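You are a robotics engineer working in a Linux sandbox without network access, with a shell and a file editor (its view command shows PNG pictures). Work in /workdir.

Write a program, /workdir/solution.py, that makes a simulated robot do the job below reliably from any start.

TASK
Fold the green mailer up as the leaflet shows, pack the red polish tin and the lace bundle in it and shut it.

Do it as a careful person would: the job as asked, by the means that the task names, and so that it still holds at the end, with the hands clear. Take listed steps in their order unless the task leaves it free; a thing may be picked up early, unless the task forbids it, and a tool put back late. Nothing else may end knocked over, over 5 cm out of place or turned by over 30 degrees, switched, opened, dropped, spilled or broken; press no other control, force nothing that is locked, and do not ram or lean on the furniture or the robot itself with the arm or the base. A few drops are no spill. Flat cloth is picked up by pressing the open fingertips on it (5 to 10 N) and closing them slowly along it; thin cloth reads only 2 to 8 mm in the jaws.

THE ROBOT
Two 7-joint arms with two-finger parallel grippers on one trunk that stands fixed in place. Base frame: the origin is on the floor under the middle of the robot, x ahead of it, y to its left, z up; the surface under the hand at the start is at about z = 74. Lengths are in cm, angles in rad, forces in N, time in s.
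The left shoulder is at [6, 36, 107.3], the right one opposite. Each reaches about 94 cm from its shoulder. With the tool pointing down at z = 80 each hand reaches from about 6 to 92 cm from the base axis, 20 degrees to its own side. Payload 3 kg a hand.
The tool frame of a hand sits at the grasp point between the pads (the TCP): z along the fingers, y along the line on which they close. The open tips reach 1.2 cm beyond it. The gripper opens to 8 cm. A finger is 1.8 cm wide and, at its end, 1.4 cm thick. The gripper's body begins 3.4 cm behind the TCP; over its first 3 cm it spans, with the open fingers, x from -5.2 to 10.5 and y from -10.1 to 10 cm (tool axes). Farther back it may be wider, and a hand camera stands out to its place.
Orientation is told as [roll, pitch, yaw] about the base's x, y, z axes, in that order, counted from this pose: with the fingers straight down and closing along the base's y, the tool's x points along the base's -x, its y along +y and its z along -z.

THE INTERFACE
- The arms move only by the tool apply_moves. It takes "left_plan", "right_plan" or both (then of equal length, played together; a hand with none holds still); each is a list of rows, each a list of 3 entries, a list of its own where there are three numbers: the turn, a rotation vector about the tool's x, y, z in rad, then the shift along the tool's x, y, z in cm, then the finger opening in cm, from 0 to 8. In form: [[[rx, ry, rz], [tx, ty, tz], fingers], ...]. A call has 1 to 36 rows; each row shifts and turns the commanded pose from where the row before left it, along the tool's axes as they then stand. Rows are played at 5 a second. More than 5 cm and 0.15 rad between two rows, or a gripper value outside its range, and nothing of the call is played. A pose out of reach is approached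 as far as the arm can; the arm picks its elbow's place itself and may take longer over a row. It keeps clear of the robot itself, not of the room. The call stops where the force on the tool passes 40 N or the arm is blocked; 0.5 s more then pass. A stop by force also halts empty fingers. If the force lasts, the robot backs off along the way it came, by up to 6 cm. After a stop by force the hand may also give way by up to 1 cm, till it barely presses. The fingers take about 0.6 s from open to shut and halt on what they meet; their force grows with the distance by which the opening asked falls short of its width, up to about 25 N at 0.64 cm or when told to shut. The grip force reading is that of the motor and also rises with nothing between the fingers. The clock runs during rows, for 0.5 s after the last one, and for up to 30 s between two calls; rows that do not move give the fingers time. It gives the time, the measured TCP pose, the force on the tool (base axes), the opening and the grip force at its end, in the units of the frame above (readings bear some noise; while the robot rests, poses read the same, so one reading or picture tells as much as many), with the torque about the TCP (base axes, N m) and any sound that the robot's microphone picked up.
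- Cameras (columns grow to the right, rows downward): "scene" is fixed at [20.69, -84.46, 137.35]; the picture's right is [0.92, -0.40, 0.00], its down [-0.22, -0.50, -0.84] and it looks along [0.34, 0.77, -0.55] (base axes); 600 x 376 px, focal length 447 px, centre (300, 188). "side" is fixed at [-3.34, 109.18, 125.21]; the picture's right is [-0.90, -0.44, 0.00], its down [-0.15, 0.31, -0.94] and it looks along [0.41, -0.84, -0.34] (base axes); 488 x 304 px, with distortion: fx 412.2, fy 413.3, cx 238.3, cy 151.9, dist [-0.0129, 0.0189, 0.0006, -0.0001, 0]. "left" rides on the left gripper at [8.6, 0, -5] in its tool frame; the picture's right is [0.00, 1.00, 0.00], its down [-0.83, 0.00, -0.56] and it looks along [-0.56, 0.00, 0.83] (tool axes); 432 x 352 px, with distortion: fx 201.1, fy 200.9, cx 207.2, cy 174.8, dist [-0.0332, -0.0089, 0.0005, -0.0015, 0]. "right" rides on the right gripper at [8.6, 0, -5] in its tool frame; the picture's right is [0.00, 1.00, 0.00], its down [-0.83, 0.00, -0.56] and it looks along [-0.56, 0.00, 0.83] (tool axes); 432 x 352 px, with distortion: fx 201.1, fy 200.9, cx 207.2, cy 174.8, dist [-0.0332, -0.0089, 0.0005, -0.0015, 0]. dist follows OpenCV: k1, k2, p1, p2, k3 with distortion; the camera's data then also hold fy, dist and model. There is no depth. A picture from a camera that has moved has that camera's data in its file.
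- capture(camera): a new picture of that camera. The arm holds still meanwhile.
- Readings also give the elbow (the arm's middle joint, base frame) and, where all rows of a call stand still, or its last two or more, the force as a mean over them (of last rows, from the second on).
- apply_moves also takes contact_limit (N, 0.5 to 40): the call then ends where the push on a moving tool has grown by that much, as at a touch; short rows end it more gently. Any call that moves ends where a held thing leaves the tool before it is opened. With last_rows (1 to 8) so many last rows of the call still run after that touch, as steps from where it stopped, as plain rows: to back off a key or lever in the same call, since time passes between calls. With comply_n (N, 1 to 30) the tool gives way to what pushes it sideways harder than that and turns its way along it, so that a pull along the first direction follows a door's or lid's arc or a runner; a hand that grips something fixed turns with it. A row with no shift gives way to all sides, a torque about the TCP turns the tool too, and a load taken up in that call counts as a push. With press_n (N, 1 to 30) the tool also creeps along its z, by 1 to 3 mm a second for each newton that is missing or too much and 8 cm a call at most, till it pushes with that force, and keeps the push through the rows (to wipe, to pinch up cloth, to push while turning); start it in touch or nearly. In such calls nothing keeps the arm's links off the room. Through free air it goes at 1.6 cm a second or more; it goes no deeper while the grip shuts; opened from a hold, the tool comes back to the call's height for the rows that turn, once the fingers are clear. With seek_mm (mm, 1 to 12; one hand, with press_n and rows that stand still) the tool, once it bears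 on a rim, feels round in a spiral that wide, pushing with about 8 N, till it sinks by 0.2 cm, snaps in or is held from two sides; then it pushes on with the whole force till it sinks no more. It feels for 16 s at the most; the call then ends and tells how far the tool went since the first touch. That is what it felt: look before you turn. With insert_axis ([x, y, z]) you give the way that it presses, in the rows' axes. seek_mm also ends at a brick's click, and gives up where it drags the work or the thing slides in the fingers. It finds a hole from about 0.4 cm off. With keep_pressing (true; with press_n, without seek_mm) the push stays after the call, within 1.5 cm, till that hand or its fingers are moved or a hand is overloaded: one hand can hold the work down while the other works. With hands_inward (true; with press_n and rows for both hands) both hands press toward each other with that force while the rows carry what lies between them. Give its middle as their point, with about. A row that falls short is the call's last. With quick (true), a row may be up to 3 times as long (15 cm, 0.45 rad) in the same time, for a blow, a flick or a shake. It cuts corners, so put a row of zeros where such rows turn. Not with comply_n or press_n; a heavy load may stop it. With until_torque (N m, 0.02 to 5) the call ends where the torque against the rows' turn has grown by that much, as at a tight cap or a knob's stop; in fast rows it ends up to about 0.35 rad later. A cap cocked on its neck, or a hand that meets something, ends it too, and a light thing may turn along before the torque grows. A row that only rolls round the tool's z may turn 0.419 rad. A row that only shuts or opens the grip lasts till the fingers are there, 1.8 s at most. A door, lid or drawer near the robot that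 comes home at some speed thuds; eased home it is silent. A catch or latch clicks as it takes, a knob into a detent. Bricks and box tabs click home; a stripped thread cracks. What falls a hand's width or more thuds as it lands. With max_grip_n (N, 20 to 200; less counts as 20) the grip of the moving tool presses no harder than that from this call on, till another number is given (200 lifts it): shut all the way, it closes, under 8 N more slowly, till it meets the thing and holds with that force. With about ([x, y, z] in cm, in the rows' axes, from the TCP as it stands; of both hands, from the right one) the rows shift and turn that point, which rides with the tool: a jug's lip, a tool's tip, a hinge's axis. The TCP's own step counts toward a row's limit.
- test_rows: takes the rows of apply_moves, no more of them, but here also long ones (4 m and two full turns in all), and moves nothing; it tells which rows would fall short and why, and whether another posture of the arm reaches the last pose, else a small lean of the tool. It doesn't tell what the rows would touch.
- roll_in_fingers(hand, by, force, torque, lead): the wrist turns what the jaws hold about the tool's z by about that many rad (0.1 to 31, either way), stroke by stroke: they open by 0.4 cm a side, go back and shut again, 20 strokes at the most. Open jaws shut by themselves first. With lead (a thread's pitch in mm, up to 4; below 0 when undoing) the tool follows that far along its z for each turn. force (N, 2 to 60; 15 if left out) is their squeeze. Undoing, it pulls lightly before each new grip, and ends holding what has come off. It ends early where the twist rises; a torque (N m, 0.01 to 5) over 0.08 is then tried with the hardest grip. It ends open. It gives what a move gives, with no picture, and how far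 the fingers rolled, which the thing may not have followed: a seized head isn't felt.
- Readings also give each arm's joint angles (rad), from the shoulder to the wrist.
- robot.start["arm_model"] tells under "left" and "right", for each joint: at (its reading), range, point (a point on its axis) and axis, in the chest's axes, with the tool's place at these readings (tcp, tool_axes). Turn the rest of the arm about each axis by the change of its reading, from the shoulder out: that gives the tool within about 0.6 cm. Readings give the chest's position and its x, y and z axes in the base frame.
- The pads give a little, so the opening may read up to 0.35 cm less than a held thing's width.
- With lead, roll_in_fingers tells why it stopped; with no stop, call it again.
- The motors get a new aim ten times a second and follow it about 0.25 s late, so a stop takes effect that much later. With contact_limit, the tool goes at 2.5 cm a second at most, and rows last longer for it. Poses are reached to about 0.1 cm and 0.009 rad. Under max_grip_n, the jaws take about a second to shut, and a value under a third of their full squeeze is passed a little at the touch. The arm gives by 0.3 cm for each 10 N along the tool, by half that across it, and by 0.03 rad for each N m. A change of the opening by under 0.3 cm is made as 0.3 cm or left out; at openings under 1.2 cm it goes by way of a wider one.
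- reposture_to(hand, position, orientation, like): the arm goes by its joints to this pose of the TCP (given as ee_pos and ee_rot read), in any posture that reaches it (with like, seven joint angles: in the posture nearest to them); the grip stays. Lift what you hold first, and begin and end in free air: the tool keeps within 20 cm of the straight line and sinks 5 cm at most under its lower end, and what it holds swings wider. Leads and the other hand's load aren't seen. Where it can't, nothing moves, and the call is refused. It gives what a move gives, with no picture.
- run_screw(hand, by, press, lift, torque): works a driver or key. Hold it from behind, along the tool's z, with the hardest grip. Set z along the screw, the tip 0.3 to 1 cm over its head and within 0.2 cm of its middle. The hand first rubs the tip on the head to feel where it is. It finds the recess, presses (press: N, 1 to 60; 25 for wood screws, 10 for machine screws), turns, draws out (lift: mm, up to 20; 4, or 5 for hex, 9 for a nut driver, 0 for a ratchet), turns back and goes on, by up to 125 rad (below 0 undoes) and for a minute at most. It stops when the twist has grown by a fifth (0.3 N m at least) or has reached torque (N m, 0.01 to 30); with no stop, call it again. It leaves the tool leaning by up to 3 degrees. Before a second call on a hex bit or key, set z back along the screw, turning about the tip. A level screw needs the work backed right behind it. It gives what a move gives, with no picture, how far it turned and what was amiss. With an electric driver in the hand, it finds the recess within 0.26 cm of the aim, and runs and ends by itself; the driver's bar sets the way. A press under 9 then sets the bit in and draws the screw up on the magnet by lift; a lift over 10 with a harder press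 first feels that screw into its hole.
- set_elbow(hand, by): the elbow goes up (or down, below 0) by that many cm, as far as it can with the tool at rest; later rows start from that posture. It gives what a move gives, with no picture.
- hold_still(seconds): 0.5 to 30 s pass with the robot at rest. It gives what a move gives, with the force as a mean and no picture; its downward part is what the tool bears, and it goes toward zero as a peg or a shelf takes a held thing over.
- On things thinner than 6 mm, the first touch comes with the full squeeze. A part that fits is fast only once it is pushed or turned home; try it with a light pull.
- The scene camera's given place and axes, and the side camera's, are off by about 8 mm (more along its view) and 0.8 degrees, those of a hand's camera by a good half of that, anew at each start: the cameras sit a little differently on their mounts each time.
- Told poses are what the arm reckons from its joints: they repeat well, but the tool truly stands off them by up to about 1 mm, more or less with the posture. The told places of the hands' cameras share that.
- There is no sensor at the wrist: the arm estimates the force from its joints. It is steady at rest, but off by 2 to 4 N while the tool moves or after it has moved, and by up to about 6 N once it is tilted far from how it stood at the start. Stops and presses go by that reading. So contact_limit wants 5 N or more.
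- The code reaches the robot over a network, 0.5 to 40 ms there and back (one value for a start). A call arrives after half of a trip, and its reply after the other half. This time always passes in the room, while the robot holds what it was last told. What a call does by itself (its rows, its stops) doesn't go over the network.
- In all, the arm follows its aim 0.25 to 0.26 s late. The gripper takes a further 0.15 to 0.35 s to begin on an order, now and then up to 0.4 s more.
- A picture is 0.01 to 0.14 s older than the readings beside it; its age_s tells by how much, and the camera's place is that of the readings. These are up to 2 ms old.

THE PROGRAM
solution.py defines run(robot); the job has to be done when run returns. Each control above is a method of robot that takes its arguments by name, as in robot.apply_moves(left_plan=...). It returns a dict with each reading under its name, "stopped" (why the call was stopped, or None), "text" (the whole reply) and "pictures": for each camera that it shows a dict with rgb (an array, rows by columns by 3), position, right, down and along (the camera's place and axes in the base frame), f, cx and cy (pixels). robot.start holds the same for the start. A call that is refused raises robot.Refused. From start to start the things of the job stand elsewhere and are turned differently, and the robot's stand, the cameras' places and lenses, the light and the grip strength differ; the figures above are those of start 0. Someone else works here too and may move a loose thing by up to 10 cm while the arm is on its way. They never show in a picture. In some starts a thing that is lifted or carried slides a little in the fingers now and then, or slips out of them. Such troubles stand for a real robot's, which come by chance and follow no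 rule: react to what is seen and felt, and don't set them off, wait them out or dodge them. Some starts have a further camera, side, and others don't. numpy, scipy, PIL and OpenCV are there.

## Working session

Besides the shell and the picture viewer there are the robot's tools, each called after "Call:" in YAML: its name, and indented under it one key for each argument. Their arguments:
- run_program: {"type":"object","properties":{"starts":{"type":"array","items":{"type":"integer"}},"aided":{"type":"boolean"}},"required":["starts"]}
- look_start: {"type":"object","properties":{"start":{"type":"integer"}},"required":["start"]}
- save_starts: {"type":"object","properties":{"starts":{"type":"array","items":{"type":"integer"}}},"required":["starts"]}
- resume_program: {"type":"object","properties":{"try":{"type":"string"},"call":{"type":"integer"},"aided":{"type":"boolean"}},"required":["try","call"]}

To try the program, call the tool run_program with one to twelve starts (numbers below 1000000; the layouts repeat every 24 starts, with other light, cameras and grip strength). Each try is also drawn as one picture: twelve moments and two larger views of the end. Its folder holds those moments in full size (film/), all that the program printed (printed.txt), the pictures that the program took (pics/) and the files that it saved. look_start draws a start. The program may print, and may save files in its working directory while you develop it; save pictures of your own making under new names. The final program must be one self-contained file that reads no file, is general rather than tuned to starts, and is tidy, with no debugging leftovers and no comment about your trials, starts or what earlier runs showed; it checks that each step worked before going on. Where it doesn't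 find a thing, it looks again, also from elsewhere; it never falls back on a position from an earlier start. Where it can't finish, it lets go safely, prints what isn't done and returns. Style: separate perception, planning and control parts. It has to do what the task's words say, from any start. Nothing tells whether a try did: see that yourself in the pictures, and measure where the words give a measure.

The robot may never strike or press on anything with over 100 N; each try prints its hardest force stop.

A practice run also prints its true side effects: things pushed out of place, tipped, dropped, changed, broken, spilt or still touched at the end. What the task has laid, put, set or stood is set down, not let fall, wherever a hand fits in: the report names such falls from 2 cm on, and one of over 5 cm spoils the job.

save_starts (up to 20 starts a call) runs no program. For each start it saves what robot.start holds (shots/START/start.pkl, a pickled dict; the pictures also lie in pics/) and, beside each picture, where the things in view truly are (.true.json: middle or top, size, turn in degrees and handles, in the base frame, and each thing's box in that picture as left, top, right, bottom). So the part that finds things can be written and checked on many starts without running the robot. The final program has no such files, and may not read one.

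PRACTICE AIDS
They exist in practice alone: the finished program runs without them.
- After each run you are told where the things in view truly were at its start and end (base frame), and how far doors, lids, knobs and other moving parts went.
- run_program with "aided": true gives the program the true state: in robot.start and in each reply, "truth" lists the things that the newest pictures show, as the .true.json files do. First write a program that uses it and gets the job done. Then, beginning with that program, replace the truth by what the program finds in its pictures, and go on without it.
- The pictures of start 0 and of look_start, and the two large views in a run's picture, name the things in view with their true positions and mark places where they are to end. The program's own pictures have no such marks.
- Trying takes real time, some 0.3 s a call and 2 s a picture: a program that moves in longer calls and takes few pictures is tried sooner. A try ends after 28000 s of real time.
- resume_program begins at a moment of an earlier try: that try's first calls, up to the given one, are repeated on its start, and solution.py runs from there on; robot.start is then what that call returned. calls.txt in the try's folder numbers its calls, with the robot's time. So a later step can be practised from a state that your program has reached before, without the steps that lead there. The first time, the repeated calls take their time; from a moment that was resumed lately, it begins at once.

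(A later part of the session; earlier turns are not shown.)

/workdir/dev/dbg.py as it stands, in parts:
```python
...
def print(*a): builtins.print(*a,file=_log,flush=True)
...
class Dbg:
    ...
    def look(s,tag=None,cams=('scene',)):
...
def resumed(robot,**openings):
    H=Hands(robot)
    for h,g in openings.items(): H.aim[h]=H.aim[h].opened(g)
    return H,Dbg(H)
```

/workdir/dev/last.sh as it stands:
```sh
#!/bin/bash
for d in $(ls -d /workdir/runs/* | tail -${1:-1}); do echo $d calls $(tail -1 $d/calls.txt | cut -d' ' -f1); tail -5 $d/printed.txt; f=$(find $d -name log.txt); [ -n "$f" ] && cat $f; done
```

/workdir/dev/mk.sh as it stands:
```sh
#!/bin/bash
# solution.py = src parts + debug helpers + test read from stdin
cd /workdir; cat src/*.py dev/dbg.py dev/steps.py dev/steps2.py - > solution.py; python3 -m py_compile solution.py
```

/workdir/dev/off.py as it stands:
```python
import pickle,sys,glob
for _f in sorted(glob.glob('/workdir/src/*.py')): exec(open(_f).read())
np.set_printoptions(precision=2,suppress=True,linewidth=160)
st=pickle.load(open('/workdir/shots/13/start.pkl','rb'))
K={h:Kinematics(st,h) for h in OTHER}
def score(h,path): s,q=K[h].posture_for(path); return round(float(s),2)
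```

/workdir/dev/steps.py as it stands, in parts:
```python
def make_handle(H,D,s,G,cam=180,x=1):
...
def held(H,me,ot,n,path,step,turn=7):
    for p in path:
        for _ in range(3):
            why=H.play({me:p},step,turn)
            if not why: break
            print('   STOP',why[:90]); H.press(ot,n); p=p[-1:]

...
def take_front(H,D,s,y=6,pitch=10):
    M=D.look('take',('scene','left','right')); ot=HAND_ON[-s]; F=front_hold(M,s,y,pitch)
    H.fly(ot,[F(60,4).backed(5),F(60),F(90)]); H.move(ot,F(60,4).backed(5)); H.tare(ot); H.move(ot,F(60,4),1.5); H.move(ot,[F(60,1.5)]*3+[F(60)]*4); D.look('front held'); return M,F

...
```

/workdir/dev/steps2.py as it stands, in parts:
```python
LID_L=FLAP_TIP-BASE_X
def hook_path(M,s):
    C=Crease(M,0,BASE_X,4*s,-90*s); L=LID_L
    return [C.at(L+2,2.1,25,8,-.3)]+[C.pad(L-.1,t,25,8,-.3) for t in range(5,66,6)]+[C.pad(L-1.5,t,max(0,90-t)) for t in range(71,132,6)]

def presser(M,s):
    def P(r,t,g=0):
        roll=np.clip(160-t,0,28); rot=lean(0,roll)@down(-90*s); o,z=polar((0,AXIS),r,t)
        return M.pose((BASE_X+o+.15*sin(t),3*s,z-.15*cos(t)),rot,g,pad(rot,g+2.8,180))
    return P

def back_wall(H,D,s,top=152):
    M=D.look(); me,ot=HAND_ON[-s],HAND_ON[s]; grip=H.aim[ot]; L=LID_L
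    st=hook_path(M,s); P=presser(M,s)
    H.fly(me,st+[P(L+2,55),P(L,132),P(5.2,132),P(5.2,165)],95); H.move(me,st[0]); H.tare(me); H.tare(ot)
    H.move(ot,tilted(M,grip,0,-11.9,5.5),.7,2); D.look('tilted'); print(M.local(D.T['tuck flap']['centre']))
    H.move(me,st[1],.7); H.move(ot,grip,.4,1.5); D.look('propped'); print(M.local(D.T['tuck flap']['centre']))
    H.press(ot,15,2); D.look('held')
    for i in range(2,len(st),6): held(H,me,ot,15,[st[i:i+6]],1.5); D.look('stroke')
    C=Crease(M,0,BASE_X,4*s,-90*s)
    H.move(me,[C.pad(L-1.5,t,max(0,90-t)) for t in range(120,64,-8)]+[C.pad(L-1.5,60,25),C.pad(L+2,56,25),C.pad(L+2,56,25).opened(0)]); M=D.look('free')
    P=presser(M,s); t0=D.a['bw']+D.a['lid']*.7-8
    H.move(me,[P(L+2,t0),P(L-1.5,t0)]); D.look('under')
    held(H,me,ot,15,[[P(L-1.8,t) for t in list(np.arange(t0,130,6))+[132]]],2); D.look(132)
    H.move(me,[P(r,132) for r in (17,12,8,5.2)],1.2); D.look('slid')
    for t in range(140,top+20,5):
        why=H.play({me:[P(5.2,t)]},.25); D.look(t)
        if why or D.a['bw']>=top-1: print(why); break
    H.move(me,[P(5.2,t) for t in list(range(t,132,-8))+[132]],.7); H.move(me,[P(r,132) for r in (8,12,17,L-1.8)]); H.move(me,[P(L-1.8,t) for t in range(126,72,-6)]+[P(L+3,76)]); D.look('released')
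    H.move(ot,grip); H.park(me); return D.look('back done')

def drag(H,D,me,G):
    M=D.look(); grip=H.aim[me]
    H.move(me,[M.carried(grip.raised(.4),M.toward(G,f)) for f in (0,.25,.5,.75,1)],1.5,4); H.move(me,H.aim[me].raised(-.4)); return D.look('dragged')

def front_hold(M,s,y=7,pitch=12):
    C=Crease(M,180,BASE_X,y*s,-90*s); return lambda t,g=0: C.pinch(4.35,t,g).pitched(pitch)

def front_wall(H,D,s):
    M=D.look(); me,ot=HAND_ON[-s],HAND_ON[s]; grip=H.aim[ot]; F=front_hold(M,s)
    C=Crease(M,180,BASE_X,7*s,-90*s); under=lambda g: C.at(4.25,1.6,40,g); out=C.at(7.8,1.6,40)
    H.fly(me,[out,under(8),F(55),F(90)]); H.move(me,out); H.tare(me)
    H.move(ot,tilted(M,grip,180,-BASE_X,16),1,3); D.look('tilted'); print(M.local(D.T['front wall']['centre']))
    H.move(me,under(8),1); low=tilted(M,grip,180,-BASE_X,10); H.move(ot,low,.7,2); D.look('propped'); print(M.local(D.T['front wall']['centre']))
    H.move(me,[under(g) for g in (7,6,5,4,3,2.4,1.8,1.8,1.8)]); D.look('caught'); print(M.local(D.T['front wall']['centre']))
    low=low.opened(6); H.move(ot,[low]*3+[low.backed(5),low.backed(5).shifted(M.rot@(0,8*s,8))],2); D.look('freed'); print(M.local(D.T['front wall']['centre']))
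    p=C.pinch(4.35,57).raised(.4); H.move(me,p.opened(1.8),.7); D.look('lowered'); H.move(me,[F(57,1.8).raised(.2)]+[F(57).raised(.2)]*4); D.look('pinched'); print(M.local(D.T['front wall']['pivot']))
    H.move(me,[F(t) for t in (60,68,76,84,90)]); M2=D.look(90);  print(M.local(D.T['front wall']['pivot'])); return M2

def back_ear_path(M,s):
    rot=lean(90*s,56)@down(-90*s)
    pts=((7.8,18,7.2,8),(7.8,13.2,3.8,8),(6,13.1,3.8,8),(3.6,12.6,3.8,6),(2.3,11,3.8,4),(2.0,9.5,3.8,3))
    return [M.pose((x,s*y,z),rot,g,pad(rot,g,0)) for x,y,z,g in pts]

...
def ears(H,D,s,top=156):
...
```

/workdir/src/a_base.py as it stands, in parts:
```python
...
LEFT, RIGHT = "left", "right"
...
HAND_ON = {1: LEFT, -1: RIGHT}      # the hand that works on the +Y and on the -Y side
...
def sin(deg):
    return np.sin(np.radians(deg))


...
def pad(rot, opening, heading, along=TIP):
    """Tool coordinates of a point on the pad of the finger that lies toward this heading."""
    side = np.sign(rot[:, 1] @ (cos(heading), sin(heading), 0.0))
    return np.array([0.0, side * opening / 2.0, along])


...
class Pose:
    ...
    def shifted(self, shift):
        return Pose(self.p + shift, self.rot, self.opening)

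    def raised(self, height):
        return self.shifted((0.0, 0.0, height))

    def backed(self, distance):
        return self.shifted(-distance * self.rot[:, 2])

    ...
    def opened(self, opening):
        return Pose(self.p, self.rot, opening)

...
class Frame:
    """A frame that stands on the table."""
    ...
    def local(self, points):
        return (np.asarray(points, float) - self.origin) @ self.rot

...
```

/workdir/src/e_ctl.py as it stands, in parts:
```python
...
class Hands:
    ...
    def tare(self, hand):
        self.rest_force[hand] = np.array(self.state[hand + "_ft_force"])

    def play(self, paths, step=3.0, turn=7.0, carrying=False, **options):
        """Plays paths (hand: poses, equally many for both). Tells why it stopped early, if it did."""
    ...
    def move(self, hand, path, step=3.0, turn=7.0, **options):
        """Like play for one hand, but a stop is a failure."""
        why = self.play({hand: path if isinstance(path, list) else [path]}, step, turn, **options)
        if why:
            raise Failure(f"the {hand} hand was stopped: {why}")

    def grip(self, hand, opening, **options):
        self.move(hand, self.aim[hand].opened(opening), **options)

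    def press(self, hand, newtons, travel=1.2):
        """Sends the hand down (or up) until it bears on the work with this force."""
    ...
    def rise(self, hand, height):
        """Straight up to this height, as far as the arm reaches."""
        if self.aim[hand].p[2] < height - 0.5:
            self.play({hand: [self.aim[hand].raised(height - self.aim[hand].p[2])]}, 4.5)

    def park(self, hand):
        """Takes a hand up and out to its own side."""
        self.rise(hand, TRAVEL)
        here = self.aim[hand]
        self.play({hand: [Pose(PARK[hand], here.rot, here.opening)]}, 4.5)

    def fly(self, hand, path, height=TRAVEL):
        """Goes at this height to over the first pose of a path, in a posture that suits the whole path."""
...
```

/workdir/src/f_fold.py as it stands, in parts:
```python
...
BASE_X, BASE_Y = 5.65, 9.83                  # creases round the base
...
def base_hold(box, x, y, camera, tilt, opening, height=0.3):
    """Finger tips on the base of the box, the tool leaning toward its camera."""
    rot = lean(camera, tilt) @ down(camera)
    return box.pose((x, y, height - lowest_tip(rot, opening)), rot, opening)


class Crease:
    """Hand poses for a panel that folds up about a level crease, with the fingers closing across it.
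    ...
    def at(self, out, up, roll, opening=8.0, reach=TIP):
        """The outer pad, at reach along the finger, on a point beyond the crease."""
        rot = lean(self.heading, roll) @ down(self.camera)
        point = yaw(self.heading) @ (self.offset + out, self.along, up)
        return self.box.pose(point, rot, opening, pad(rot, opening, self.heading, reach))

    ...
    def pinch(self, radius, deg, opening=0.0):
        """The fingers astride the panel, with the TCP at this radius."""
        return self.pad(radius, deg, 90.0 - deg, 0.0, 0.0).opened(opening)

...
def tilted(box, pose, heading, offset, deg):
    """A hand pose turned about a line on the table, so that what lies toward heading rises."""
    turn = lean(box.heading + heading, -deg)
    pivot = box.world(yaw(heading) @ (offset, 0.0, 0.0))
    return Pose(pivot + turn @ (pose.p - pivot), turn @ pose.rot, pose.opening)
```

```bash
cd /workdir
python3 - <<'E'
s=open('dev/steps2.py').read()
a=s.index('def back_wall'); b=s.index('def drag')
s=s[:a]+'''def take_front(H,D,s,t=None):
    M=D.look('take',('scene','left','right')); ot=HAND_ON[-s]; F=front_hold(M,s); t=t or D.a['fw']
    H.fly(ot,[F(t,4).backed(5),F(t),F(90)]); H.move(ot,F(t,4).backed(5)); H.tare(ot); H.move(ot,F(t,4),1.5); H.move(ot,[F(t,1.5)]*3+[F(t)]*4); return D.look('front held')

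def back_wall(H,D,s,top=151):
    M=D.look(); me,ot=HAND_ON[s],HAND_ON[-s]; grip=H.aim[ot]; L=LID_L
    st=hook_path(M,-s); P=presser(M,-s)
    H.fly(me,st+[P(L+2,55),P(L,132),P(5.2,132),P(5.2,165)],95); H.move(me,st[0]); H.tare(me); H.tare(ot)
    H.move(ot,tilted(M,grip,0,-BASE_X,8),.7,2); D.look('tilted'); print(M.local(D.T['tuck flap']['centre']))
    H.move(me,st[1],.7); H.move(ot,grip,.4,1.5); D.look('propped'); print(M.local(D.T['tuck flap']['centre']))
    H.move(ot,[grip.opened(4)]*3+[grip.opened(4).backed(5)]); M2=D.look('let go')
    hold=base_hold(M2,0,-18.6*s,-90*s,15,7)
    H.fly(ot,[hold],88); H.move(ot,hold.raised(.7)); H.tare(ot); H.move(ot,hold,.2); H.press(ot,16); D.look('held')
    for i in range(2,len(st),6): held(H,me,ot,16,[st[i:i+6]],1.5); D.look('stroke')
    C=Crease(M,0,BASE_X,-4*s,90*s)
    H.move(me,[C.pad(L-1.5,t,max(0,90-t)) for t in range(120,64,-8)]+[C.pad(L-1.5,60,25),C.pad(L+2,56,25),C.pad(L+2,56,25).opened(0)]); M=D.look('free')
    P=presser(M,-s); t0=D.a['bw']+D.a['lid']*.7-8
    H.move(me,[P(L+2,t0),P(L-1.5,t0)]); D.look('under')
    held(H,me,ot,16,[[P(L-1.8,t) for t in list(np.arange(t0,130,6))+[132]]],2); D.look(132)
    H.move(me,[P(r,132) for r in (17,12,8,5.2)],1.2); D.look('slid')
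    for t in range(140,top+25,5):
        why=H.play({me:[P(5.2,t)]},.25); D.look(t)
        if why or D.a['bw']>=top-1: print(why); break
    H.move(me,[P(5.2,t) for t in list(range(t,132,-8))+[132]],.7); H.move(me,[P(r,132) for r in (8,12,17,L-1.8)]); H.move(me,[P(L-1.8,t) for t in range(126,72,-6)]+[P(L+3,76)]); D.look('released')
    H.move(ot,H.aim[ot].backed(8)); H.park(me); return D.look('back done')

'''+s[b:]
s=s.replace("C=Crease(M,0,BASE_X,4*s,-90*s); L=LID_L","C=Crease(M,0,BASE_X,2*s,-90*s); L=LID_L").replace("C=Crease(M,0,BASE_X,-4*s,90*s)","C=Crease(M,0,BASE_X,-2*s,90*s)").replace("(BASE_X+o+.15*sin(t),3*s,","(BASE_X+o+.15*sin(t),1*s,")
open('dev/steps2.py','w').write(s)
E
cat > tmp/t.py <<'E'
exec(open('/workdir/dev/sd.py').read()); exec(open('/workdir/dev/steps.py').read()); exec(open('/workdir/dev/steps2.py').read())
for h in (10,20,30,40,50,60):
  for x0 in (42,47,52):
   for y0 in (2,12):
    M=Frame((x0,y0,74),h); P=presser(M,-1); F=front_hold(M,1)
    print(h,x0,y0,'hook',score(LEFT,hook_path(M,-1)+[P(25,55),P(22,132),P(5.2,132),P(5.2,165)]),'front',score(RIGHT,[F(60,4).backed(5),F(55)]),'hold',score(RIGHT,[base_hold(M,0,-18.6,-90,15,7)]),end=' | ')
   print()
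E
python3 tmp/t.py
```

```text
10 42 2 hook 0.4 front 0.51 hold 0.57 | 10 42 12 hook 0.49 front 0.52 hold 0.58 | 
10 47 2 hook -0.08 front 0.42 hold 0.6 | 10 47 12 hook 0.33 front 0.52 hold 0.61 | 
10 52 2 hook -0.23 front 0.41 hold 0.63 | 10 52 12 hook -0.15 front 0.52 hold 0.63 | 
20 42 2 hook 0.48 front 0.43 hold 0.61 | 20 42 12 hook 0.51 front 0.44 hold 0.62 | 
20 47 2 hook 0.41 front 0.35 hold 0.65 | 20 47 12 hook 0.43 front 0.43 hold 0.64 | 
20 52 2 hook -0.14 front 0.33 hold 0.66 | 20 52 12 hook -0.05 front 0.43 hold 0.65 | 
30 42 2 hook 0.56 front 0.34 hold 0.66 | 30 42 12 hook 0.47 front 0.36 hold 0.64 | 
30 47 2 hook 0.46 front 0.29 hold 0.68 | 30 47 12 hook 0.5 front 0.35 hold 0.67 | 
30 52 2 hook 0.29 front 0.28 hold 0.67 | 30 52 12 hook 0.39 front 0.38 hold 0.57 | 
40 42 2 hook 0.51 front 0.24 hold 0.69 | 40 42 12 hook 0.44 front 0.32 hold 0.69 | 
40 47 2 hook 0.54 front 0.24 hold 0.69 | 40 47 12 hook 0.53 front 0.33 hold 0.59 | 
40 52 2 hook 0.43 front 0.27 hold 0.59 | 40 52 12 hook 0.47 front 0.31 hold 0.64 | 
50 42 2 hook 0.47 front 0.21 hold 0.71 | 50 42 12 hook 0.39 front 0.29 hold 0.6 | 
50 47 2 hook 0.54 front 0.2 hold 0.61 | 50 47 12 hook 0.5 front 0.26 hold 0.66 | 
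50 52 2 hook 0.53 front 0.18 hold 0.7 | 50 52 12 hook 0.55 front 0.25 hold 0.7 | 
60 42 2 hook 0.39 front 0.14 hold 0.64 | 60 42 12 hook 0.32 front 0.22 hold 0.67 | 
60 47 2 hook 0.49 front 0.14 hold 0.71 | 60 47 12 hook 0.45 front 0.2 hold 0.72 | 
60 52 2 hook 0.57 front 0.2 hold 0.72 | 60 52 12 hook 0.55 front 0.23 hold 0.55 | 
```

```bash
cd /workdir && dev/mk.sh <<'E'
@guarded
def run(robot):
    H,D=resumed(robot); H.park(LEFT); take_front(H,D,1); drag(H,D,RIGHT,Frame((45,10,74),25)); back_wall(H,D,1)
    take_front(H,D,1); M=drag(H,D,RIGHT,Frame((47,10,74),0)); F=front_hold(M,1); H.move(RIGHT,[F(t) for t in (68,76,84,90)]); D.look('front up')
E
```

```text
(no output)
```

Call:
resume_program:
  try: "030_start13"
  call: 50
  aided: true

```text
start 13: the program ran to its end; ended at 125 s after 45 calls; force stops 1, the hardest at 53 N; side effects: wm box right inner is still touched; picture: runs/046_start13/film.png
truly, at the start (base frame, cm): green mailer middle [51.3, 9.3, 74.1], turned -83.0 degrees; red polish tin middle [58.0, 37.8, 75.0], turned -47.0 degrees; green mailer inside top [51.7, 9.4, 74.3], turned -83.0 degrees; lace bundle middle [46.5, -24.9, 74.8], turned -71.0 degrees; green mailer right back ear middle [61.3, -1.5, 74.1], turned to 0.0 degrees (shut 90.0, open 0.0); green mailer right inner wall middle [53.7, -10.4, 74.1], turned to 0.0 degrees (shut 90.0, open 0.0); green mailer right wall top middle [53.3, -7.0, 74.1], turned to 0.0 degrees (shut 90.0, open 0.0); green mailer right lid wing middle [70.0, 0.5, 74.1], turned to 0.0 degrees (shut 90.0, open 0.0); green mailer right outer wall middle [52.8, -3.6, 74.1], turned to -0.0 degrees (shut 90.0, open 0.0); green mailer left inner wall middle [48.8, 29.1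, 74.1], turned to 0.0 degrees (shut 90.0, open 0.0); green mailer left wall top middle [49.2, 25.7, 74.1], turned to 0.0 degrees (shut 90.0, open 0.0); green mailer left back ear middle [58.4, 22.3, 74.1], turned to 0.0 degrees (shut 90.0, open 0.0); green mailer left outer wall middle [49.7, 22.2, 74.1], turned to -0.0 degrees (shut 90.0, open 0.0); leaflet middle [84.8, -32.5, 87.3], turned -77.0 degrees; green mailer left lid wing middle [67.3, 22.4, 74.1], turned to 0.0 degrees (shut 90.0, open 0.0); green mailer right front ear middle [44.1, -3.6, 74.1], turned to -0.0 degrees (shut 90.0, open 0.0)
truly, at the end (base frame, cm): green mailer middle [44.9, 10.0, 74.1], turned -65.0 degrees; red polish tin middle [58.0, 37.8, 75.0], turned -47.0 degrees; green mailer inside top [45.2, 10.2, 74.3], turned -65.0 degrees; lace bundle middle [46.5, -24.9, 74.8], turned -71.0 degrees; green mailer right inner wall middle [53.3, -8.0, 74.1], turned to 0.1 degrees (shut 90.0, open 0.0); green mailer right wall top middle [51.9, -4.9, 74.2], turned to -0.1 degrees (shut 90.0, open 0.0); green mailer tuck flap middle [68.2, 20.9, 74.2], turned to 0.2 degrees (shut 90.0, open 0.0); green mailer right outer wall middle [50.4, -1.8, 74.2], turned to 0.0 degrees (shut 90.0, open 0.0); green mailer right front ear middle [43.5, -3.9, 76.8], turned to 0.1 degrees (shut 90.0, open 0.0); green mailer right back ear middle [57.8, 2.8, 74.2], turned to 1.2 degrees (shut 90.0, open 0.0); green mailer lid middle [60.7, 17.4, 74.2], turned to -0.0 degrees (shut 90.0, open 0.0); green mailer right lid wing middle [65.4, 7.4, 74.2], turned to 1.2 degrees (shut 90.0, open 0.0); green mailer left lid wing middle [56.1, 27.4, 74.2], turned to 0.2 degrees (shut 90.0, open 0.0); green mailer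 front wall middle [38.4, 7.0, 76.9], turned to 60.4 degrees (shut 90.0, open 0.0); green mailer back wall middle [52.9, 13.8, 74.2], turned to 0.0 degrees (shut 90.0, open 0.0); green mailer left back ear middle [47.7, 24.6, 74.2], turned to 0.2 degrees (shut 90.0, open 0.0)
truly, parts that move: green mailer right back ear turns from 90 (shut) to 0 (open) degrees: 0 at the start, 0 to 1.2 on the way, 1.2 at the end; green mailer right inner wall turns from 90 (shut) to 0 (open) degrees: 0 at the start, 0 to 0.4 on the way, 0.1 at the end; green mailer right wall top turns from 90 (shut) to 0 (open) degrees: 0 at the start, -0.1 to 0.6 on the way, -0.1 at the end; green mailer right lid wing turns from 90 (shut) to 0 (open) degrees: 0 at the start, 0 to 1.2 on the way, 1.2 at the end; green mailer right outer wall turns from 90 (shut) to 0 (open) degrees: -0 at the start, -0 to 0.1 on the way, 0 at the end; green mailer left inner wall turns from 90 (shut) to 0 (open) degrees: 0 at the start, 0 to 13.4 on the way, 13.4 at the end; green mailer left wall top turns from 90 (shut) to 0 (open) degrees: 0 at the start, 0 to 10.4 on the way, 10.4 at the end; green mailer left back ear turns from 90 (shut) to 0 (open) degrees: 0 at the start, 0 to 0.2 on the way, 0.2 at the end
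```

```bash
cd /workdir && dev/last.sh
```

```text
/workdir/runs/046_start13 calls 95
take | fw=61 liw=13 low=2 lwt=10 | 45.2 10.6 z74.2 yaw0 tilt0 | L[0 1 0]/6.01 R[ 0  0 -1]/4.00 t71
   fly right 0.47 0.38 [-1.75  1.5   2.09  2.67 -1.37  1.27 -0.63]
front held | fw=60 low=2 lwt=10 | 45.2 10.6 z74.2 yaw0 tilt0 | L[0 0 0]/6.01 R[1 2 0]/0.29 t80
dragged | fw=60 low=2 lwt=10 | 45.0 10.0 z74.2 yaw25 tilt0 | L[0 0 0]/6.01 R[0 0 0]/0.29 t83
   fly left 0.36 0.40 [-1.77  0.74  1.84  2.11 -0.43  1.66 -0.8 ]
tilted | fw=53 | 44.9 10.0 z74.2 yaw25 tilt0 | L[0 0 0]/7.99 R[0 1 1]/0.29 t88
[25.63  0.14  0.2 ]
propped | fw=60 | 44.9 10.0 z74.2 yaw25 tilt0 | L[ 0  0 -1]/7.99 R[ 0  1 -1]/0.29 t91
[25.63  0.14  0.2 ]
let go | fw=60 | 44.9 10.0 z74.2 yaw25 tilt0 | L[-1  1 -1]/7.99 R[0 1 0]/4.00 t93
   fly right 0.61 0.20 [-1.61  1.15  2.02  2.3  -0.72  1.51 -1.22]
held | fw=60 | 44.9 10.0 z74.2 yaw25 tilt0 | L[ 0  1 -1]/7.99 R[-5 -2 15]/6.98 t107
stroke | fw=60 | 44.9 10.0 z74.2 yaw25 tilt0 | L[-1  2 -1]/7.99 R[-4 -1 14]/6.98 t110
stroke | fw=60 low=2 | 44.9 10.0 z74.2 yaw25 tilt0 | L[ 0  1 -2]/7.99 R[-3 -1 14]/6.98 t113
stroke | fw=60 low=2 lwt=10 | 44.9 10.0 z74.2 yaw25 tilt0 | L[ 1  2 -3]/7.99 R[-4 -2 15]/6.98 t116
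stroke | fw=60 low=2 lwt=10 | 44.9 10.0 z74.2 yaw25 tilt0 | L[ 2  2 -2]/7.99 R[-4 -2 15]/6.98 t117
free | fw=60 | 44.9 10.0 z74.2 yaw25 tilt0 | L[ 1  1 -1]/0.00 R[-4 -2 15]/6.98 t122
solution.py", line 693, in run
    H,D=resumed(robot); H.park(LEFT); take_front(H,D,1); drag(H,D,RIGHT,Frame((45,10,74),25)); back_wall(H,D,1)
                                                                                               ~~~~~~~~~^^^^^^^
  File "solution.py", line 607, in back_wall
    H.move(me,[P(L+2,t0),P(L-1.5,t0)]); D.look('under')
    ~~~~~~^^^^^^^^^^^^^^^^^^^^^^^^^^^^
  File "solution.py", line 285, in move
    raise Failure(f"the {hand} hand was stopped: {why}")
<run_path>.Failure: the left hand was stopped: stopped in row 11 (left hand): the force on the tool passed its limit at 53 N (the readings are from after the stop); the commanded pose is now the measured one
```

```bash
cd /workdir
python3 - <<'E'
s=open('dev/steps2.py').read()
a=s.index('def back_wall'); b=s.index('def drag')
s=s[:a]+'''def back_stroke(H,D,s):
    M=D.look(); me,ot=HAND_ON[-s],HAND_ON[s]; grip=H.aim[ot]; L=LID_L
    st=hook_path(M,s)[:16]
    H.fly(me,st,95); H.move(me,st[0]); H.tare(me); H.tare(ot)
    H.move(ot,tilted(M,grip,0,-11.9,5.5),.7,2); D.look('tilted')
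    H.move(me,st[1],.7); H.move(ot,grip,.4,1.5); D.look('propped')
    H.press(ot,15,2); D.look('held')
    held(H,me,ot,15,[st[2:]],1.5); D.look('stroke')
    C=Crease(M,0,BASE_X,2*s,-90*s)
    H.move(me,st[:7:-1]+[C.pad(L-.1,34,25,8,-.3),C.pad(L+2,28,25,8,-.3)],2); H.move(ot,grip); H.rise(me,98); return D.look('free')

def back_press(H,D,s,top=151):
    M=D.look('press'); me,ot=HAND_ON[-s],HAND_ON[s]; L=LID_L
    hold=base_hold(M,0,18.6*s,90*s,15,7)
    H.fly(ot,[hold],88); H.move(ot,hold.raised(.7),1); H.tare(ot); H.move(ot,hold,.2); H.press(ot,16); M=D.look('held')
    P=presser(M,s); t0=D.a['bw']+D.a['lid']*.7-13
    H.fly(me,[P(L+2,t0),P(L,132),P(5.2,132),P(5.2,165)]); H.move(me,P(L+2,t0)); H.tare(me); H.move(me,P(L-1.3,t0)); D.look('under')
    held(H,me,ot,16,[[P(L-1.3-min(t,90)/180,t) for t in list(np.arange(t0,130,6))+[132]]],2); D.look(132)
    H.move(me,[P(r,132) for r in (17,12,8,5.2)],1.2); D.look('slid')
    for t in range(140,top+25,5):
        why=H.play({me:[P(5.2,t)]},.25); D.look(t)
        if why or D.a['bw']>=top-1: print(why); break
    H.move(me,[P(5.2,t) for t in list(range(t,132,-8))+[132]],.7); H.move(me,[P(r,132) for r in (8,12,17,L-1.8)]); H.move(me,[P(L-1.8,t) for t in range(126,72,-6)]+[P(L+3,76)]); D.look('released')
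    H.move(ot,H.aim[ot].backed(8)); H.park(me); return D.look('back done')

'''+s[b:]
a=s.index('def front_wall'); b=s.index('def back_ear_path')
s=s[:a]+'''def front_wall(H,D,s):
    M=D.look(); me,ot=HAND_ON[-s],HAND_ON[s]; grip=H.aim[ot]
    C=Crease(M,180,BASE_X,5.5*s,-90*s); under=lambda g: C.at(4.25,1.6,40,g); out=C.at(7.8,1.6,40)
    H.fly(me,[out,under(8)]+[C.pinch(4.35,t) for t in (55,90,115)],100); H.move(me,out); H.tare(me)
    H.move(ot,tilted(M,grip,180,-BASE_X,16),1,3); D.look('tilted'); print(M.local(D.T['front wall']['centre']))
    H.move(me,under(8),1); low=tilted(M,grip,180,-BASE_X,10); H.move(ot,low,.7,2); D.look('propped'); print(M.local(D.T['front wall']['centre']))
    H.move(me,[under(g) for g in (7,6,5,4,3,2.4,1.8,1.8,1.8)]); D.look('caught'); print(M.local(D.T['front wall']['centre']))
    low=low.opened(6); H.move(ot,[low]*3+[low.backed(5),low.backed(5).shifted(M.rot@(0,8*s,8))],2); D.look('freed'); print(M.local(D.T['front wall']['centre']))
    p=C.pinch(4.35,57).raised(.4); H.move(me,p.opened(1.8),.7); D.look('lowered'); H.move(me,[p]*4); D.look('pinched'); print(M.local(D.T['front wall']['pivot']))
    H.move(me,[C.pinch(4.35,t) for t in (60,68,76,84,90)]); D.look(90);  print(M.local(D.T['front wall']['pivot']))
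    H.move(me,[C.pinch(4.25,t) for t in (98,106,115)]); D.look(115);  print(M.local(D.T['front wall']['pivot']))
    H.move(me,[C.pinch(4.35,t) for t in (106,98,90,82,74,66,60)]); p=C.pinch(4.35,60,4); H.move(me,[p,p,p,p.backed(5)]); return D.look('front done')

'''+s[b:]
open('dev/steps2.py','w').write(s)
E
dev/mk.sh <<'E'
@guarded
def run(robot):
    H,D=resumed(robot); make_handle(H,D,-1,Frame((45,10,74),25),x=0); back_stroke(H,D,-1); front_wall(H,D,-1); back_press(H,D,-1)
    take_front(H,D,1); M=drag(H,D,RIGHT,Frame((47,10,74),0)); F=front_hold(M,1); H.move(RIGHT,[F(t) for t in (68,76,84,90)]); D.look('front up')
E
```

```text
(no output)
```

Call:
run_program:
  starts: [13]
  aided: true

```text
start 13: the program ran to its end; ended at 175 s after 136 calls; force stops 0; side effects: wm box front is still touched; picture: runs/047_start13/film.png
truly, at the start (base frame, cm): green mailer middle [51.3, 9.3, 74.1], turned -83.0 degrees; red polish tin middle [58.0, 37.8, 75.0], turned -47.0 degrees; green mailer inside top [51.7, 9.4, 74.3], turned -83.0 degrees; lace bundle middle [46.5, -24.9, 74.8], turned -71.0 degrees; green mailer right back ear middle [61.3, -1.5, 74.1], turned to 0.0 degrees (shut 90.0, open 0.0); green mailer right inner wall middle [53.7, -10.4, 74.1], turned to 0.0 degrees (shut 90.0, open 0.0); green mailer right wall top middle [53.3, -7.0, 74.1], turned to 0.0 degrees (shut 90.0, open 0.0); green mailer right lid wing middle [70.0, 0.5, 74.1], turned to 0.0 degrees (shut 90.0, open 0.0); green mailer right outer wall middle [52.8, -3.6, 74.1], turned to -0.0 degrees (shut 90.0, open 0.0); green mailer left inner wall middle [48.8, 29.1, 74.1], turned to 0.0 degrees (shut 90.0, open 0.0); green mailer left wall top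 middle [49.2, 25.7, 74.1], turned to 0.0 degrees (shut 90.0, open 0.0); green mailer left back ear middle [58.4, 22.3, 74.1], turned to 0.0 degrees (shut 90.0, open 0.0); green mailer left outer wall middle [49.7, 22.2, 74.1], turned to -0.0 degrees (shut 90.0, open 0.0); leaflet middle [84.8, -32.5, 87.3], turned -77.0 degrees; green mailer left lid wing middle [67.3, 22.4, 74.1], turned to 0.0 degrees (shut 90.0, open 0.0); green mailer right front ear middle [44.1, -3.6, 74.1], turned to -0.0 degrees (shut 90.0, open 0.0)
truly, at the end (base frame, cm): green mailer middle [46.7, 9.7, 74.2], turned -90.0 degrees; red polish tin middle [58.0, 37.8, 75.0], turned -47.0 degrees; green mailer inside top [47.1, 9.7, 74.3], turned -90.0 degrees; lace bundle middle [46.5, -24.9, 74.8], turned -71.0 degrees; green mailer right front ear middle [41.0, -2.3, 77.2], turned to -1.4 degrees (shut 90.0, open 0.0); green mailer front wall middle [41.1, 9.7, 77.3], turned to 89.8 degrees (shut 90.0, open 0.0); green mailer right outer wall middle [46.8, -3.3, 74.2], turned to 1.4 degrees (shut 90.0, open 0.0); green mailer right wall top middle [46.8, -6.7, 74.3], turned to 5.6 degrees (shut 90.0, open 0.0); green mailer right back ear middle [53.5, -2.1, 77.0], turned to -17.3 degrees (shut 90.0, open 0.0); green mailer back wall middle [52.8, 9.7, 77.3], turned to 82.9 degrees (shut 90.0, open 0.0); green mailer right inner wall middle [46.8, -10.1, 75.1], turned to 7.4 degrees (shut 90.0, open 0.0); green mailer right lid wing middle [53.8, -1.3, 85.9], turned to 0.0 degrees (shut 90.0, open 0.0); green mailer lid middle [53.8, 9.7, 85.9], turned to 0.9 degrees (shut 90.0, open 0.0); green mailer left front ear middle [41.1, 21.7, 77.2], turned to 0.1 degrees (shut 90.0, open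 0.0); green mailer left outer wall middle [46.7, 22.7, 74.2], turned to 0.1 degrees (shut 90.0, open 0.0); green mailer tuck flap middle [54.6, 9.7, 94.1], turned to 1.0 degrees (shut 90.0, open 0.0)
truly, parts that move: green mailer right back ear turns from 90 (shut) to 0 (open) degrees: 0 at the start, -34.2 to 0 on the way, -17.3 at the end; green mailer right inner wall turns from 90 (shut) to 0 (open) degrees: 0 at the start, 0 to 41.9 on the way, 7.4 at the end; green mailer right wall top turns from 90 (shut) to 0 (open) degrees: 0 at the start, -0.2 to 25.3 on the way, 5.6 at the end; green mailer right lid wing turns from 90 (shut) to 0 (open) degrees: 0 at the start, 0 to 0 on the way, 0 at the end; green mailer right outer wall turns from 90 (shut) to 0 (open) degrees: -0 at the start, -0.1 to 17.4 on the way, 1.4 at the end; green mailer left inner wall turns from 90 (shut) to 0 (open) degrees: 0 at the start, 0 to 0.1 on the way, 0.1 at the end; green mailer left wall top turns from 90 (shut) to 0 (open) degrees: 0 at the start, 0 to 0.2 on the way, 0.2 at the end; green mailer left back ear turns from 90 (shut) to 0 (open) degrees: 0 at the start, -34.2 to 0.1 on the way, -17.3 at the end
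```

```bash
cd /workdir && dev/last.sh
```

```text
/workdir/runs/047_start13 calls 136
start |  | 51.3 9.3 z74.1 yaw7 tilt0 | L[0 0 0]/7.99 R[0 0 0]/7.99 t0
   fly left 0.41 0.12 [-1.92  1.22  2.    2.38 -0.81  1.43 -0.92]
   fly right 0.37 0.20 [-1.55  1.18  2.08  2.33 -0.9   1.59  0.78]
down |  | 51.3 9.5 z74.1 yaw7 tilt0 | L[ 0  2 12]/5.62 R[ 1 -1  2]/7.99 t30
pad 22.570560722031214 edge 22.614728758192378
pushed |  | 51.3 9.5 z74.1 yaw7 tilt0 | L[ 0  3 19]/5.62 R[-1 -7  3]/7.99 t33
up3 | riw=8 row=6 rwt=8 | 51.3 9.5 z74.1 yaw7 tilt0 | L[ 0  4 19]/5.62 R[ 1 -5 -1]/7.99 t36
up | riw=11 row=17 rwt=12 | 51.3 9.5 z74.1 yaw7 tilt0 | L[ 0  3 20]/5.62 R[ 1 -3 -1]/7.99 t38
gripped | riw=26 row=6 rwt=21 | 51.3 9.1 z74.1 yaw7 tilt0 | L[ 1 -2 18]/5.62 R[0 5 0]/0.29 t41
dragged | riw=25 row=6 rwt=24 | 45.2 9.7 z74.2 yaw25 tilt0 | L[ 2  0 -1]/5.62 R[-1 -1  2]/0.29 t45
tilted | fw=2 riw=23 row=8 rwt=23 | 45.3 9.6 z75.0 yaw25 tilt5 | L[0 0 0]/7.99 R[ 1  0 -1]/0.29 t50
propped | bw=3 lid=3 riw=25 row=6 rwt=24 | 45.2 9.6 z74.2 yaw25 tilt0 | L[2 1 0]/7.99 R[-2 -1  0]/0.29 t52
held | bw=3 lid=3 riw=38 rwt=14 | 45.1 9.7 z74.2 yaw25 tilt0 | L[3 1 0]/7.99 R[-5 -4 14]/0.29 t56
stroke | bw=80 lid=11 riw=41 rwt=12 tf=4 | 45.0 9.7 z74.2 yaw26 tilt0 | L[ 2 -1 -2]/7.99 R[-1 -2 11]/0.29 t63
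free | bw=33 riw=31 row=6 rwt=18 | 45.1 9.6 z74.2 yaw26 tilt0 | L[0 2 0]/7.99 R[ 1  0 -1]/0.29 t69
   fly left 0.33 -0.33 [-1.85  1.65  2.1   2.78 -1.79  1.67 -0.28]
tilted | bw=32 riw=31 row=6 rwt=18 | 45.3 9.7 z75.8 yaw25 tilt16 | L[ 1  0 -1]/7.99 R[ 2 -1 -2]/0.29 t81
[-8.09  0.06  4.3 ]
propped | bw=32 riw=30 row=7 rwt=18 | 45.1 9.6 z75.2 yaw26 tilt10 | L[-1  0 -1]/7.99 R[ 0  0 -2]/0.29 t83
[-8.53  0.05  2.8 ]
caught | bw=31 fw=3 riw=30 row=7 rwt=17 | 45.2 9.7 z75.0 yaw25 tilt9 | L[0 0 0]/1.80 R[ 0  1 -1]/0.29 t88
[-8.49  0.14  2.6 ]
freed | bw=31 fw=2 riw=22 row=4 rwt=11 | 45.3 9.7 z75.1 yaw25 tilt9 | L[ 0  0 -1]/1.80 R[ 1  0 -2]/6.05 t91
[-8.49  0.14  2.6 ]
lowered | bw=31 fw=3 riw=22 row=4 rwt=11 | 46.8 10.4 z75.4 yaw25 tilt13 | L[ 0  1 -1]/1.87 R[ 0 -1 -3]/6.05 t93
pinched | bw=30 fw=14 riw=22 row=4 rwt=11 | 46.6 10.4 z75.2 yaw25 tilt10 | L[0 1 0]/1.37 R[ 0  0 -2]/6.05 t94
[-3.84  0.12  2.2 ]
90 | bw=30 fw=62 rfe=-2 riw=22 row=3 rwt=11 | 46.9 10.5 z74.2 yaw25 tilt1 | L[0 1 2]/1.15 R[ 1 -2 -1]/6.05 t97
[-3.61  0.12  0.3 ]
115 | bw=30 fw=115 riw=22 row=2 | 45.0 9.6 z74.1 yaw26 tilt0 | L[0 0 8]/0.29 R[ 0  0 -2]/6.05 t98
[-5.72  0.14  0.1 ]
front done | bw=30 fw=57 riw=22 row=2 rwt=11 | 45.0 9.8 z74.2 yaw26 tilt0 | L[ 0  1 -1]/4.00 R[0 0 0]/6.05 t104
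press | bw=30 fw=57 riw=22 row=2 rwt=11 | 45.0 9.8 z74.2 yaw26 tilt0 | L[ 0  1 -1]/4.00 R[0 0 0]/6.05 t104
   fly right 0.62 0.37 [-1.6   1.15  2.02  2.29 -0.72  1.51 -1.23]
held | bw=30 fw=57 | 45.0 9.9 z74.2 yaw26 tilt0 | L[ 1  0 -1]/4.00 R[-6  0 15]/7.06 t118
   fly left 0.39 0.33 [-1.77  0.64  1.8   2.08 -0.33  1.66 -0.87]
under | bw=30 fw=57 | 45.0 9.9 z74.2 yaw26 tilt0 | L[ 0 -1 -2]/0.00 R[-6 -1 15]/7.06 t126
132 | bw=126 fw=57 lid=8 | 44.9 9.9 z74.2 yaw26 tilt0 | L[ 1 -1 -1]/0.00 R[-5  0 14]/7.06 t134
slid | bw=131 fw=56 | 44.9 9.9 z74.1 yaw26 tilt0 | L[-1 -2  1]/0.00 R[-5  0 15]/7.06 t138
140 | bw=136 fw=56 | 44.9 9.9 z74.1 yaw26 tilt0 | L[3 1 0]/0.00 R[-5  0 15]/7.06 t139
145 | bw=139 fw=56 lbe=-4 rbe=-4 | 44.9 9.9 z74.1 yaw26 tilt0 | L[ 7 -2  4]/0.00 R[-4  0 14]/7.06 t140
150 | bw=141 fw=56 lbe=-9 rbe=-9 | 44.9 9.9 z74.1 yaw26 tilt0 | L[ 5  0 10]/0.00 R[-4  0 14]/7.06 t141
155 | bw=144 fw=56 lbe=-15 lid=2 rbe=-15 | 44.9 9.9 z74.1 yaw26 tilt0 | L[ 7  3 13]/0.00 R[-5  0 15]/7.06 t142
160 | bw=147 fw=56 lbe=-21 lid=4 rbe=-21 | 44.9 9.9 z74.1 yaw26 tilt0 | L[ 9  2 16]/0.00 R[-4  0 14]/7.06 t143
165 | bw=149 fw=56 lbe=-28 lid=2 rbe=-28 | 44.9 9.9 z74.1 yaw26 tilt0 | L[ 7  5 23]/0.00 R[-4  0 14]/7.06 t144
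170 | bw=151 fw=56 lbe=-34 lid=2 rbe=-34 | 44.9 9.9 z74.1 yaw26 tilt0 | L[ 7  7 29]/0.00 R[-4  0 14]/7.06 t145
None
released | bw=87 fw=56 lbe=-17 rbe=-17 | 44.8 9.8 z74.2 yaw26 tilt0 | L[ 0 -1 -4]/0.00 R[-5  0 15]/7.06 t152
back done | bw=86 fw=56 lbe=-17 rbe=-17 riw=7 rwt=6 | 44.9 9.6 z74.1 yaw26 tilt0 | L[ 1 -3 -2]/0.00 R[-2  1 -2]/7.06 t156
take | bw=86 fw=56 lbe=-17 rbe=-17 riw=7 rwt=6 | 44.9 9.6 z74.1 yaw26 tilt0 | L[ 1 -3 -2]/0.00 R[-2  1 -2]/7.06 t156
   fly right 0.46 0.23 [-1.82  1.52  2.01  2.65 -1.19  1.11 -1.21]
front held | bw=86 fw=56 rbe=-17 riw=7 rwt=6 | 44.8 9.6 z74.2 yaw26 tilt0 | L[ 0  1 -2]/0.00 R[0 1 2]/0.29 t170
dragged | bw=84 fw=56 rbe=-17 riw=7 rwt=6 | 47.0 9.9 z74.2 yaw0 tilt0 | L[-1  0 -1]/0.00 R[-1  0  1]/0.29 t173
front up | bw=83 fw=90 rbe=-17 riw=7 rwt=6 | 46.7 9.7 z74.2 yaw0 tilt0 | L[-1 -1 -3]/0.00 R[0 0 1]/0.29 t175
```

```bash
cd /workdir
dev/mk.sh <<'E'
@guarded
def run(robot):
    H,D=resumed(robot,left=0,right=0); ears(H,D,1); print(H.state.keys())
E
```

```text
(no output)
```

Call:
resume_program:
  try: "047_start13"
  call: 136
  aided: true

```text
start 13: the program ran to its end; ended at 189 s after 14 calls; force stops 0; side effects: none; picture: runs/048_start13/film.png
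truly, at the start (base frame, cm): green mailer middle [51.3, 9.3, 74.1], turned -83.0 degrees; red polish tin middle [58.0, 37.8, 75.0], turned -47.0 degrees; green mailer inside top [51.7, 9.4, 74.3], turned -83.0 degrees; lace bundle middle [46.5, -24.9, 74.8], turned -71.0 degrees; green mailer right back ear middle [61.3, -1.5, 74.1], turned to 0.0 degrees (shut 90.0, open 0.0); green mailer right inner wall middle [53.7, -10.4, 74.1], turned to 0.0 degrees (shut 90.0, open 0.0); green mailer right wall top middle [53.3, -7.0, 74.1], turned to 0.0 degrees (shut 90.0, open 0.0); green mailer right lid wing middle [70.0, 0.5, 74.1], turned to 0.0 degrees (shut 90.0, open 0.0); green mailer right outer wall middle [52.8, -3.6, 74.1], turned to -0.0 degrees (shut 90.0, open 0.0); green mailer left inner wall middle [48.8, 29.1, 74.1], turned to 0.0 degrees (shut 90.0, open 0.0); green mailer left wall top middle [49.2, 25.7, 74.1], turned to 0.0 degrees (shut 90.0, open 0.0); green mailer left back ear middle [58.4, 22.3, 74.1], turned to 0.0 degrees (shut 90.0, open 0.0); green mailer left outer wall middle [49.7, 22.2, 74.1], turned to -0.0 degrees (shut 90.0, open 0.0); leaflet middle [84.8, -32.5, 87.3], turned -77.0 degrees; green mailer left lid wing middle [67.3, 22.4, 74.1], turned to 0.0 degrees (shut 90.0, open 0.0); green mailer right front ear middle [44.1, -3.6, 74.1], turned to -0.0 degrees (shut 90.0, open 0.0)
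truly, at the end (base frame, cm): green mailer middle [41.3, 6.4, 74.2], turned -52.0 degrees; red polish tin middle [58.0, 37.8, 75.0], turned -47.0 degrees; green mailer inside top [41.7, 6.7, 74.3], turned -52.0 degrees; lace bundle middle [46.5, -24.9, 74.8], turned -71.0 degrees; green mailer front wall middle [34.9, 1.3, 75.9], turned to 33.9 degrees (shut 90.0, open 0.0); green mailer left lid wing middle [41.6, 20.6, 85.5], turned to 0.1 degrees (shut 90.0, open 0.0); green mailer back wall middle [46.5, 10.4, 77.2], turned to 73.9 degrees (shut 90.0, open 0.0); green mailer right front ear middle [42.3, -8.1, 75.8], turned to -0.2 degrees (shut 90.0, open 0.0); green mailer right outer wall middle [49.4, -3.8, 74.3], turned to 2.4 degrees (shut 90.0, open 0.0); green mailer right back ear middle [54.1, 1.2, 76.9], turned to -8.2 degrees (shut 90.0, open 0.0); green mailer lid middle [48.4, 11.9, 85.5], turned to 0.1 degrees (shut 90.0, open 0.0); green mailer left back ear middle [39.2, 20.0, 77.0], turned to -4.9 degrees (shut 90.0, open 0.0); green mailer right wall top middle [51.5, -6.6, 74.5], turned to 5.6 degrees (shut 90.0, open 0.0); green mailer right lid wing middle [55.2, 3.2, 85.5], turned to -0.0 degrees (shut 90.0, open 0.0); green mailer left front ear middle [27.5, 10.8, 75.8], turned to 0.1 degrees (shut 90.0, open 0.0); green mailer left outer wall middle [33.3, 16.7, 74.2], turned to -0.0 degrees (shut 90.0, open 0.0)
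truly, parts that move: green mailer right back ear turns from 90 (shut) to 0 (open) degrees: 0 at the start, -21.3 to 0 on the way, -8.2 at the end; green mailer right inner wall turns from 90 (shut) to 0 (open) degrees: 0 at the start, 0 to 41.9 on the way, 7.3 at the end; green mailer right wall top turns from 90 (shut) to 0 (open) degrees: 0 at the start, -0.2 to 25.3 on the way, 5.6 at the end; green mailer right lid wing turns from 90 (shut) to 0 (open) degrees: 0 at the start, 0 to 0 on the way, -0 at the end; green mailer right outer wall turns from 90 (shut) to 0 (open) degrees: -0 at the start, -0.1 to 17.4 on the way, 2.4 at the end; green mailer left inner wall turns from 90 (shut) to 0 (open) degrees: 0 at the start, -0.1 to 0.3 on the way, 0.2 at the end; green mailer left wall top turns from 90 (shut) to 0 (open) degrees: 0 at the start, -0.2 to 0.3 on the way, 0.2 at the end; green mailer left back ear turns from 90 (shut) to 0 (open) degrees: 0 at the start, -21.3 to 0.1 on the way, -4.9 at the end
```

```bash
cd /workdir && dev/last.sh
```

```text
/workdir/runs/048_start13 calls 150
ears | bw=73 fw=33 lbe=-8 rbe=-8 riw=7 row=2 rwt=6 | 43.2 8.9 z74.2 yaw23 tilt0 | L[1 3 1]/0.00 R[1 0 0]/0.00 t176
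   fly left 0.31 0.27 [-0.72 -0.32  0.2   2.52  1.07  1.36  0.95]
astride | bw=73 fw=33 lbe=-8 rbe=-8 row=2 rwt=6 | 43.2 8.8 z74.1 yaw23 tilt0 | L[0 0 0]/7.99 R[-1 -1 -2]/0.00 t184
ear1 | bw=74 fw=34 lbe=-5 rbe=-8 row=2 | 41.4 6.4 z74.1 yaw38 tilt0 | L[ 0 -1  0]/2.99 R[ 0  0 -2]/0.00 t187
free | bw=74 fw=34 lbe=-5 rbe=-8 row=2 rwt=6 | 41.3 6.4 z74.2 yaw38 tilt0 | L[-1 -1 -1]/2.99 R[ 1 -1 -2]/0.00 t188
   fly left -0.01 -0.01 [-1.88  1.48  2.12  2.65 -1.5   1.56  1.21]
Traceback (most recent call last):
  File "solution.py", line 426, in run
    try: f(robot)
         ~^^^^^^^
  File "solution.py", line 698, in run
    H,D=resumed(robot,left=0,right=0); ears(H,D,1); print(H.state.keys())
                                       ~~~~^^^^^^^
  File "solution.py", line 678, in ears
    H.fly(me,[first]+P,84 if e<0 else 90); H.move(me,[first,P[0].shifted(M.rot@(0,2*s,0)),P[0]],1.5); D.look('behind',cams)
    ~~~~~^^^^^^^^^^^^^^^^^^^^^^^^^^^^^^^^
  File "solution.py", line 323, in fly
    raise Failure(f"the {hand} hand cannot reach its work")
<run_path>.Failure: the left hand cannot reach its work
```

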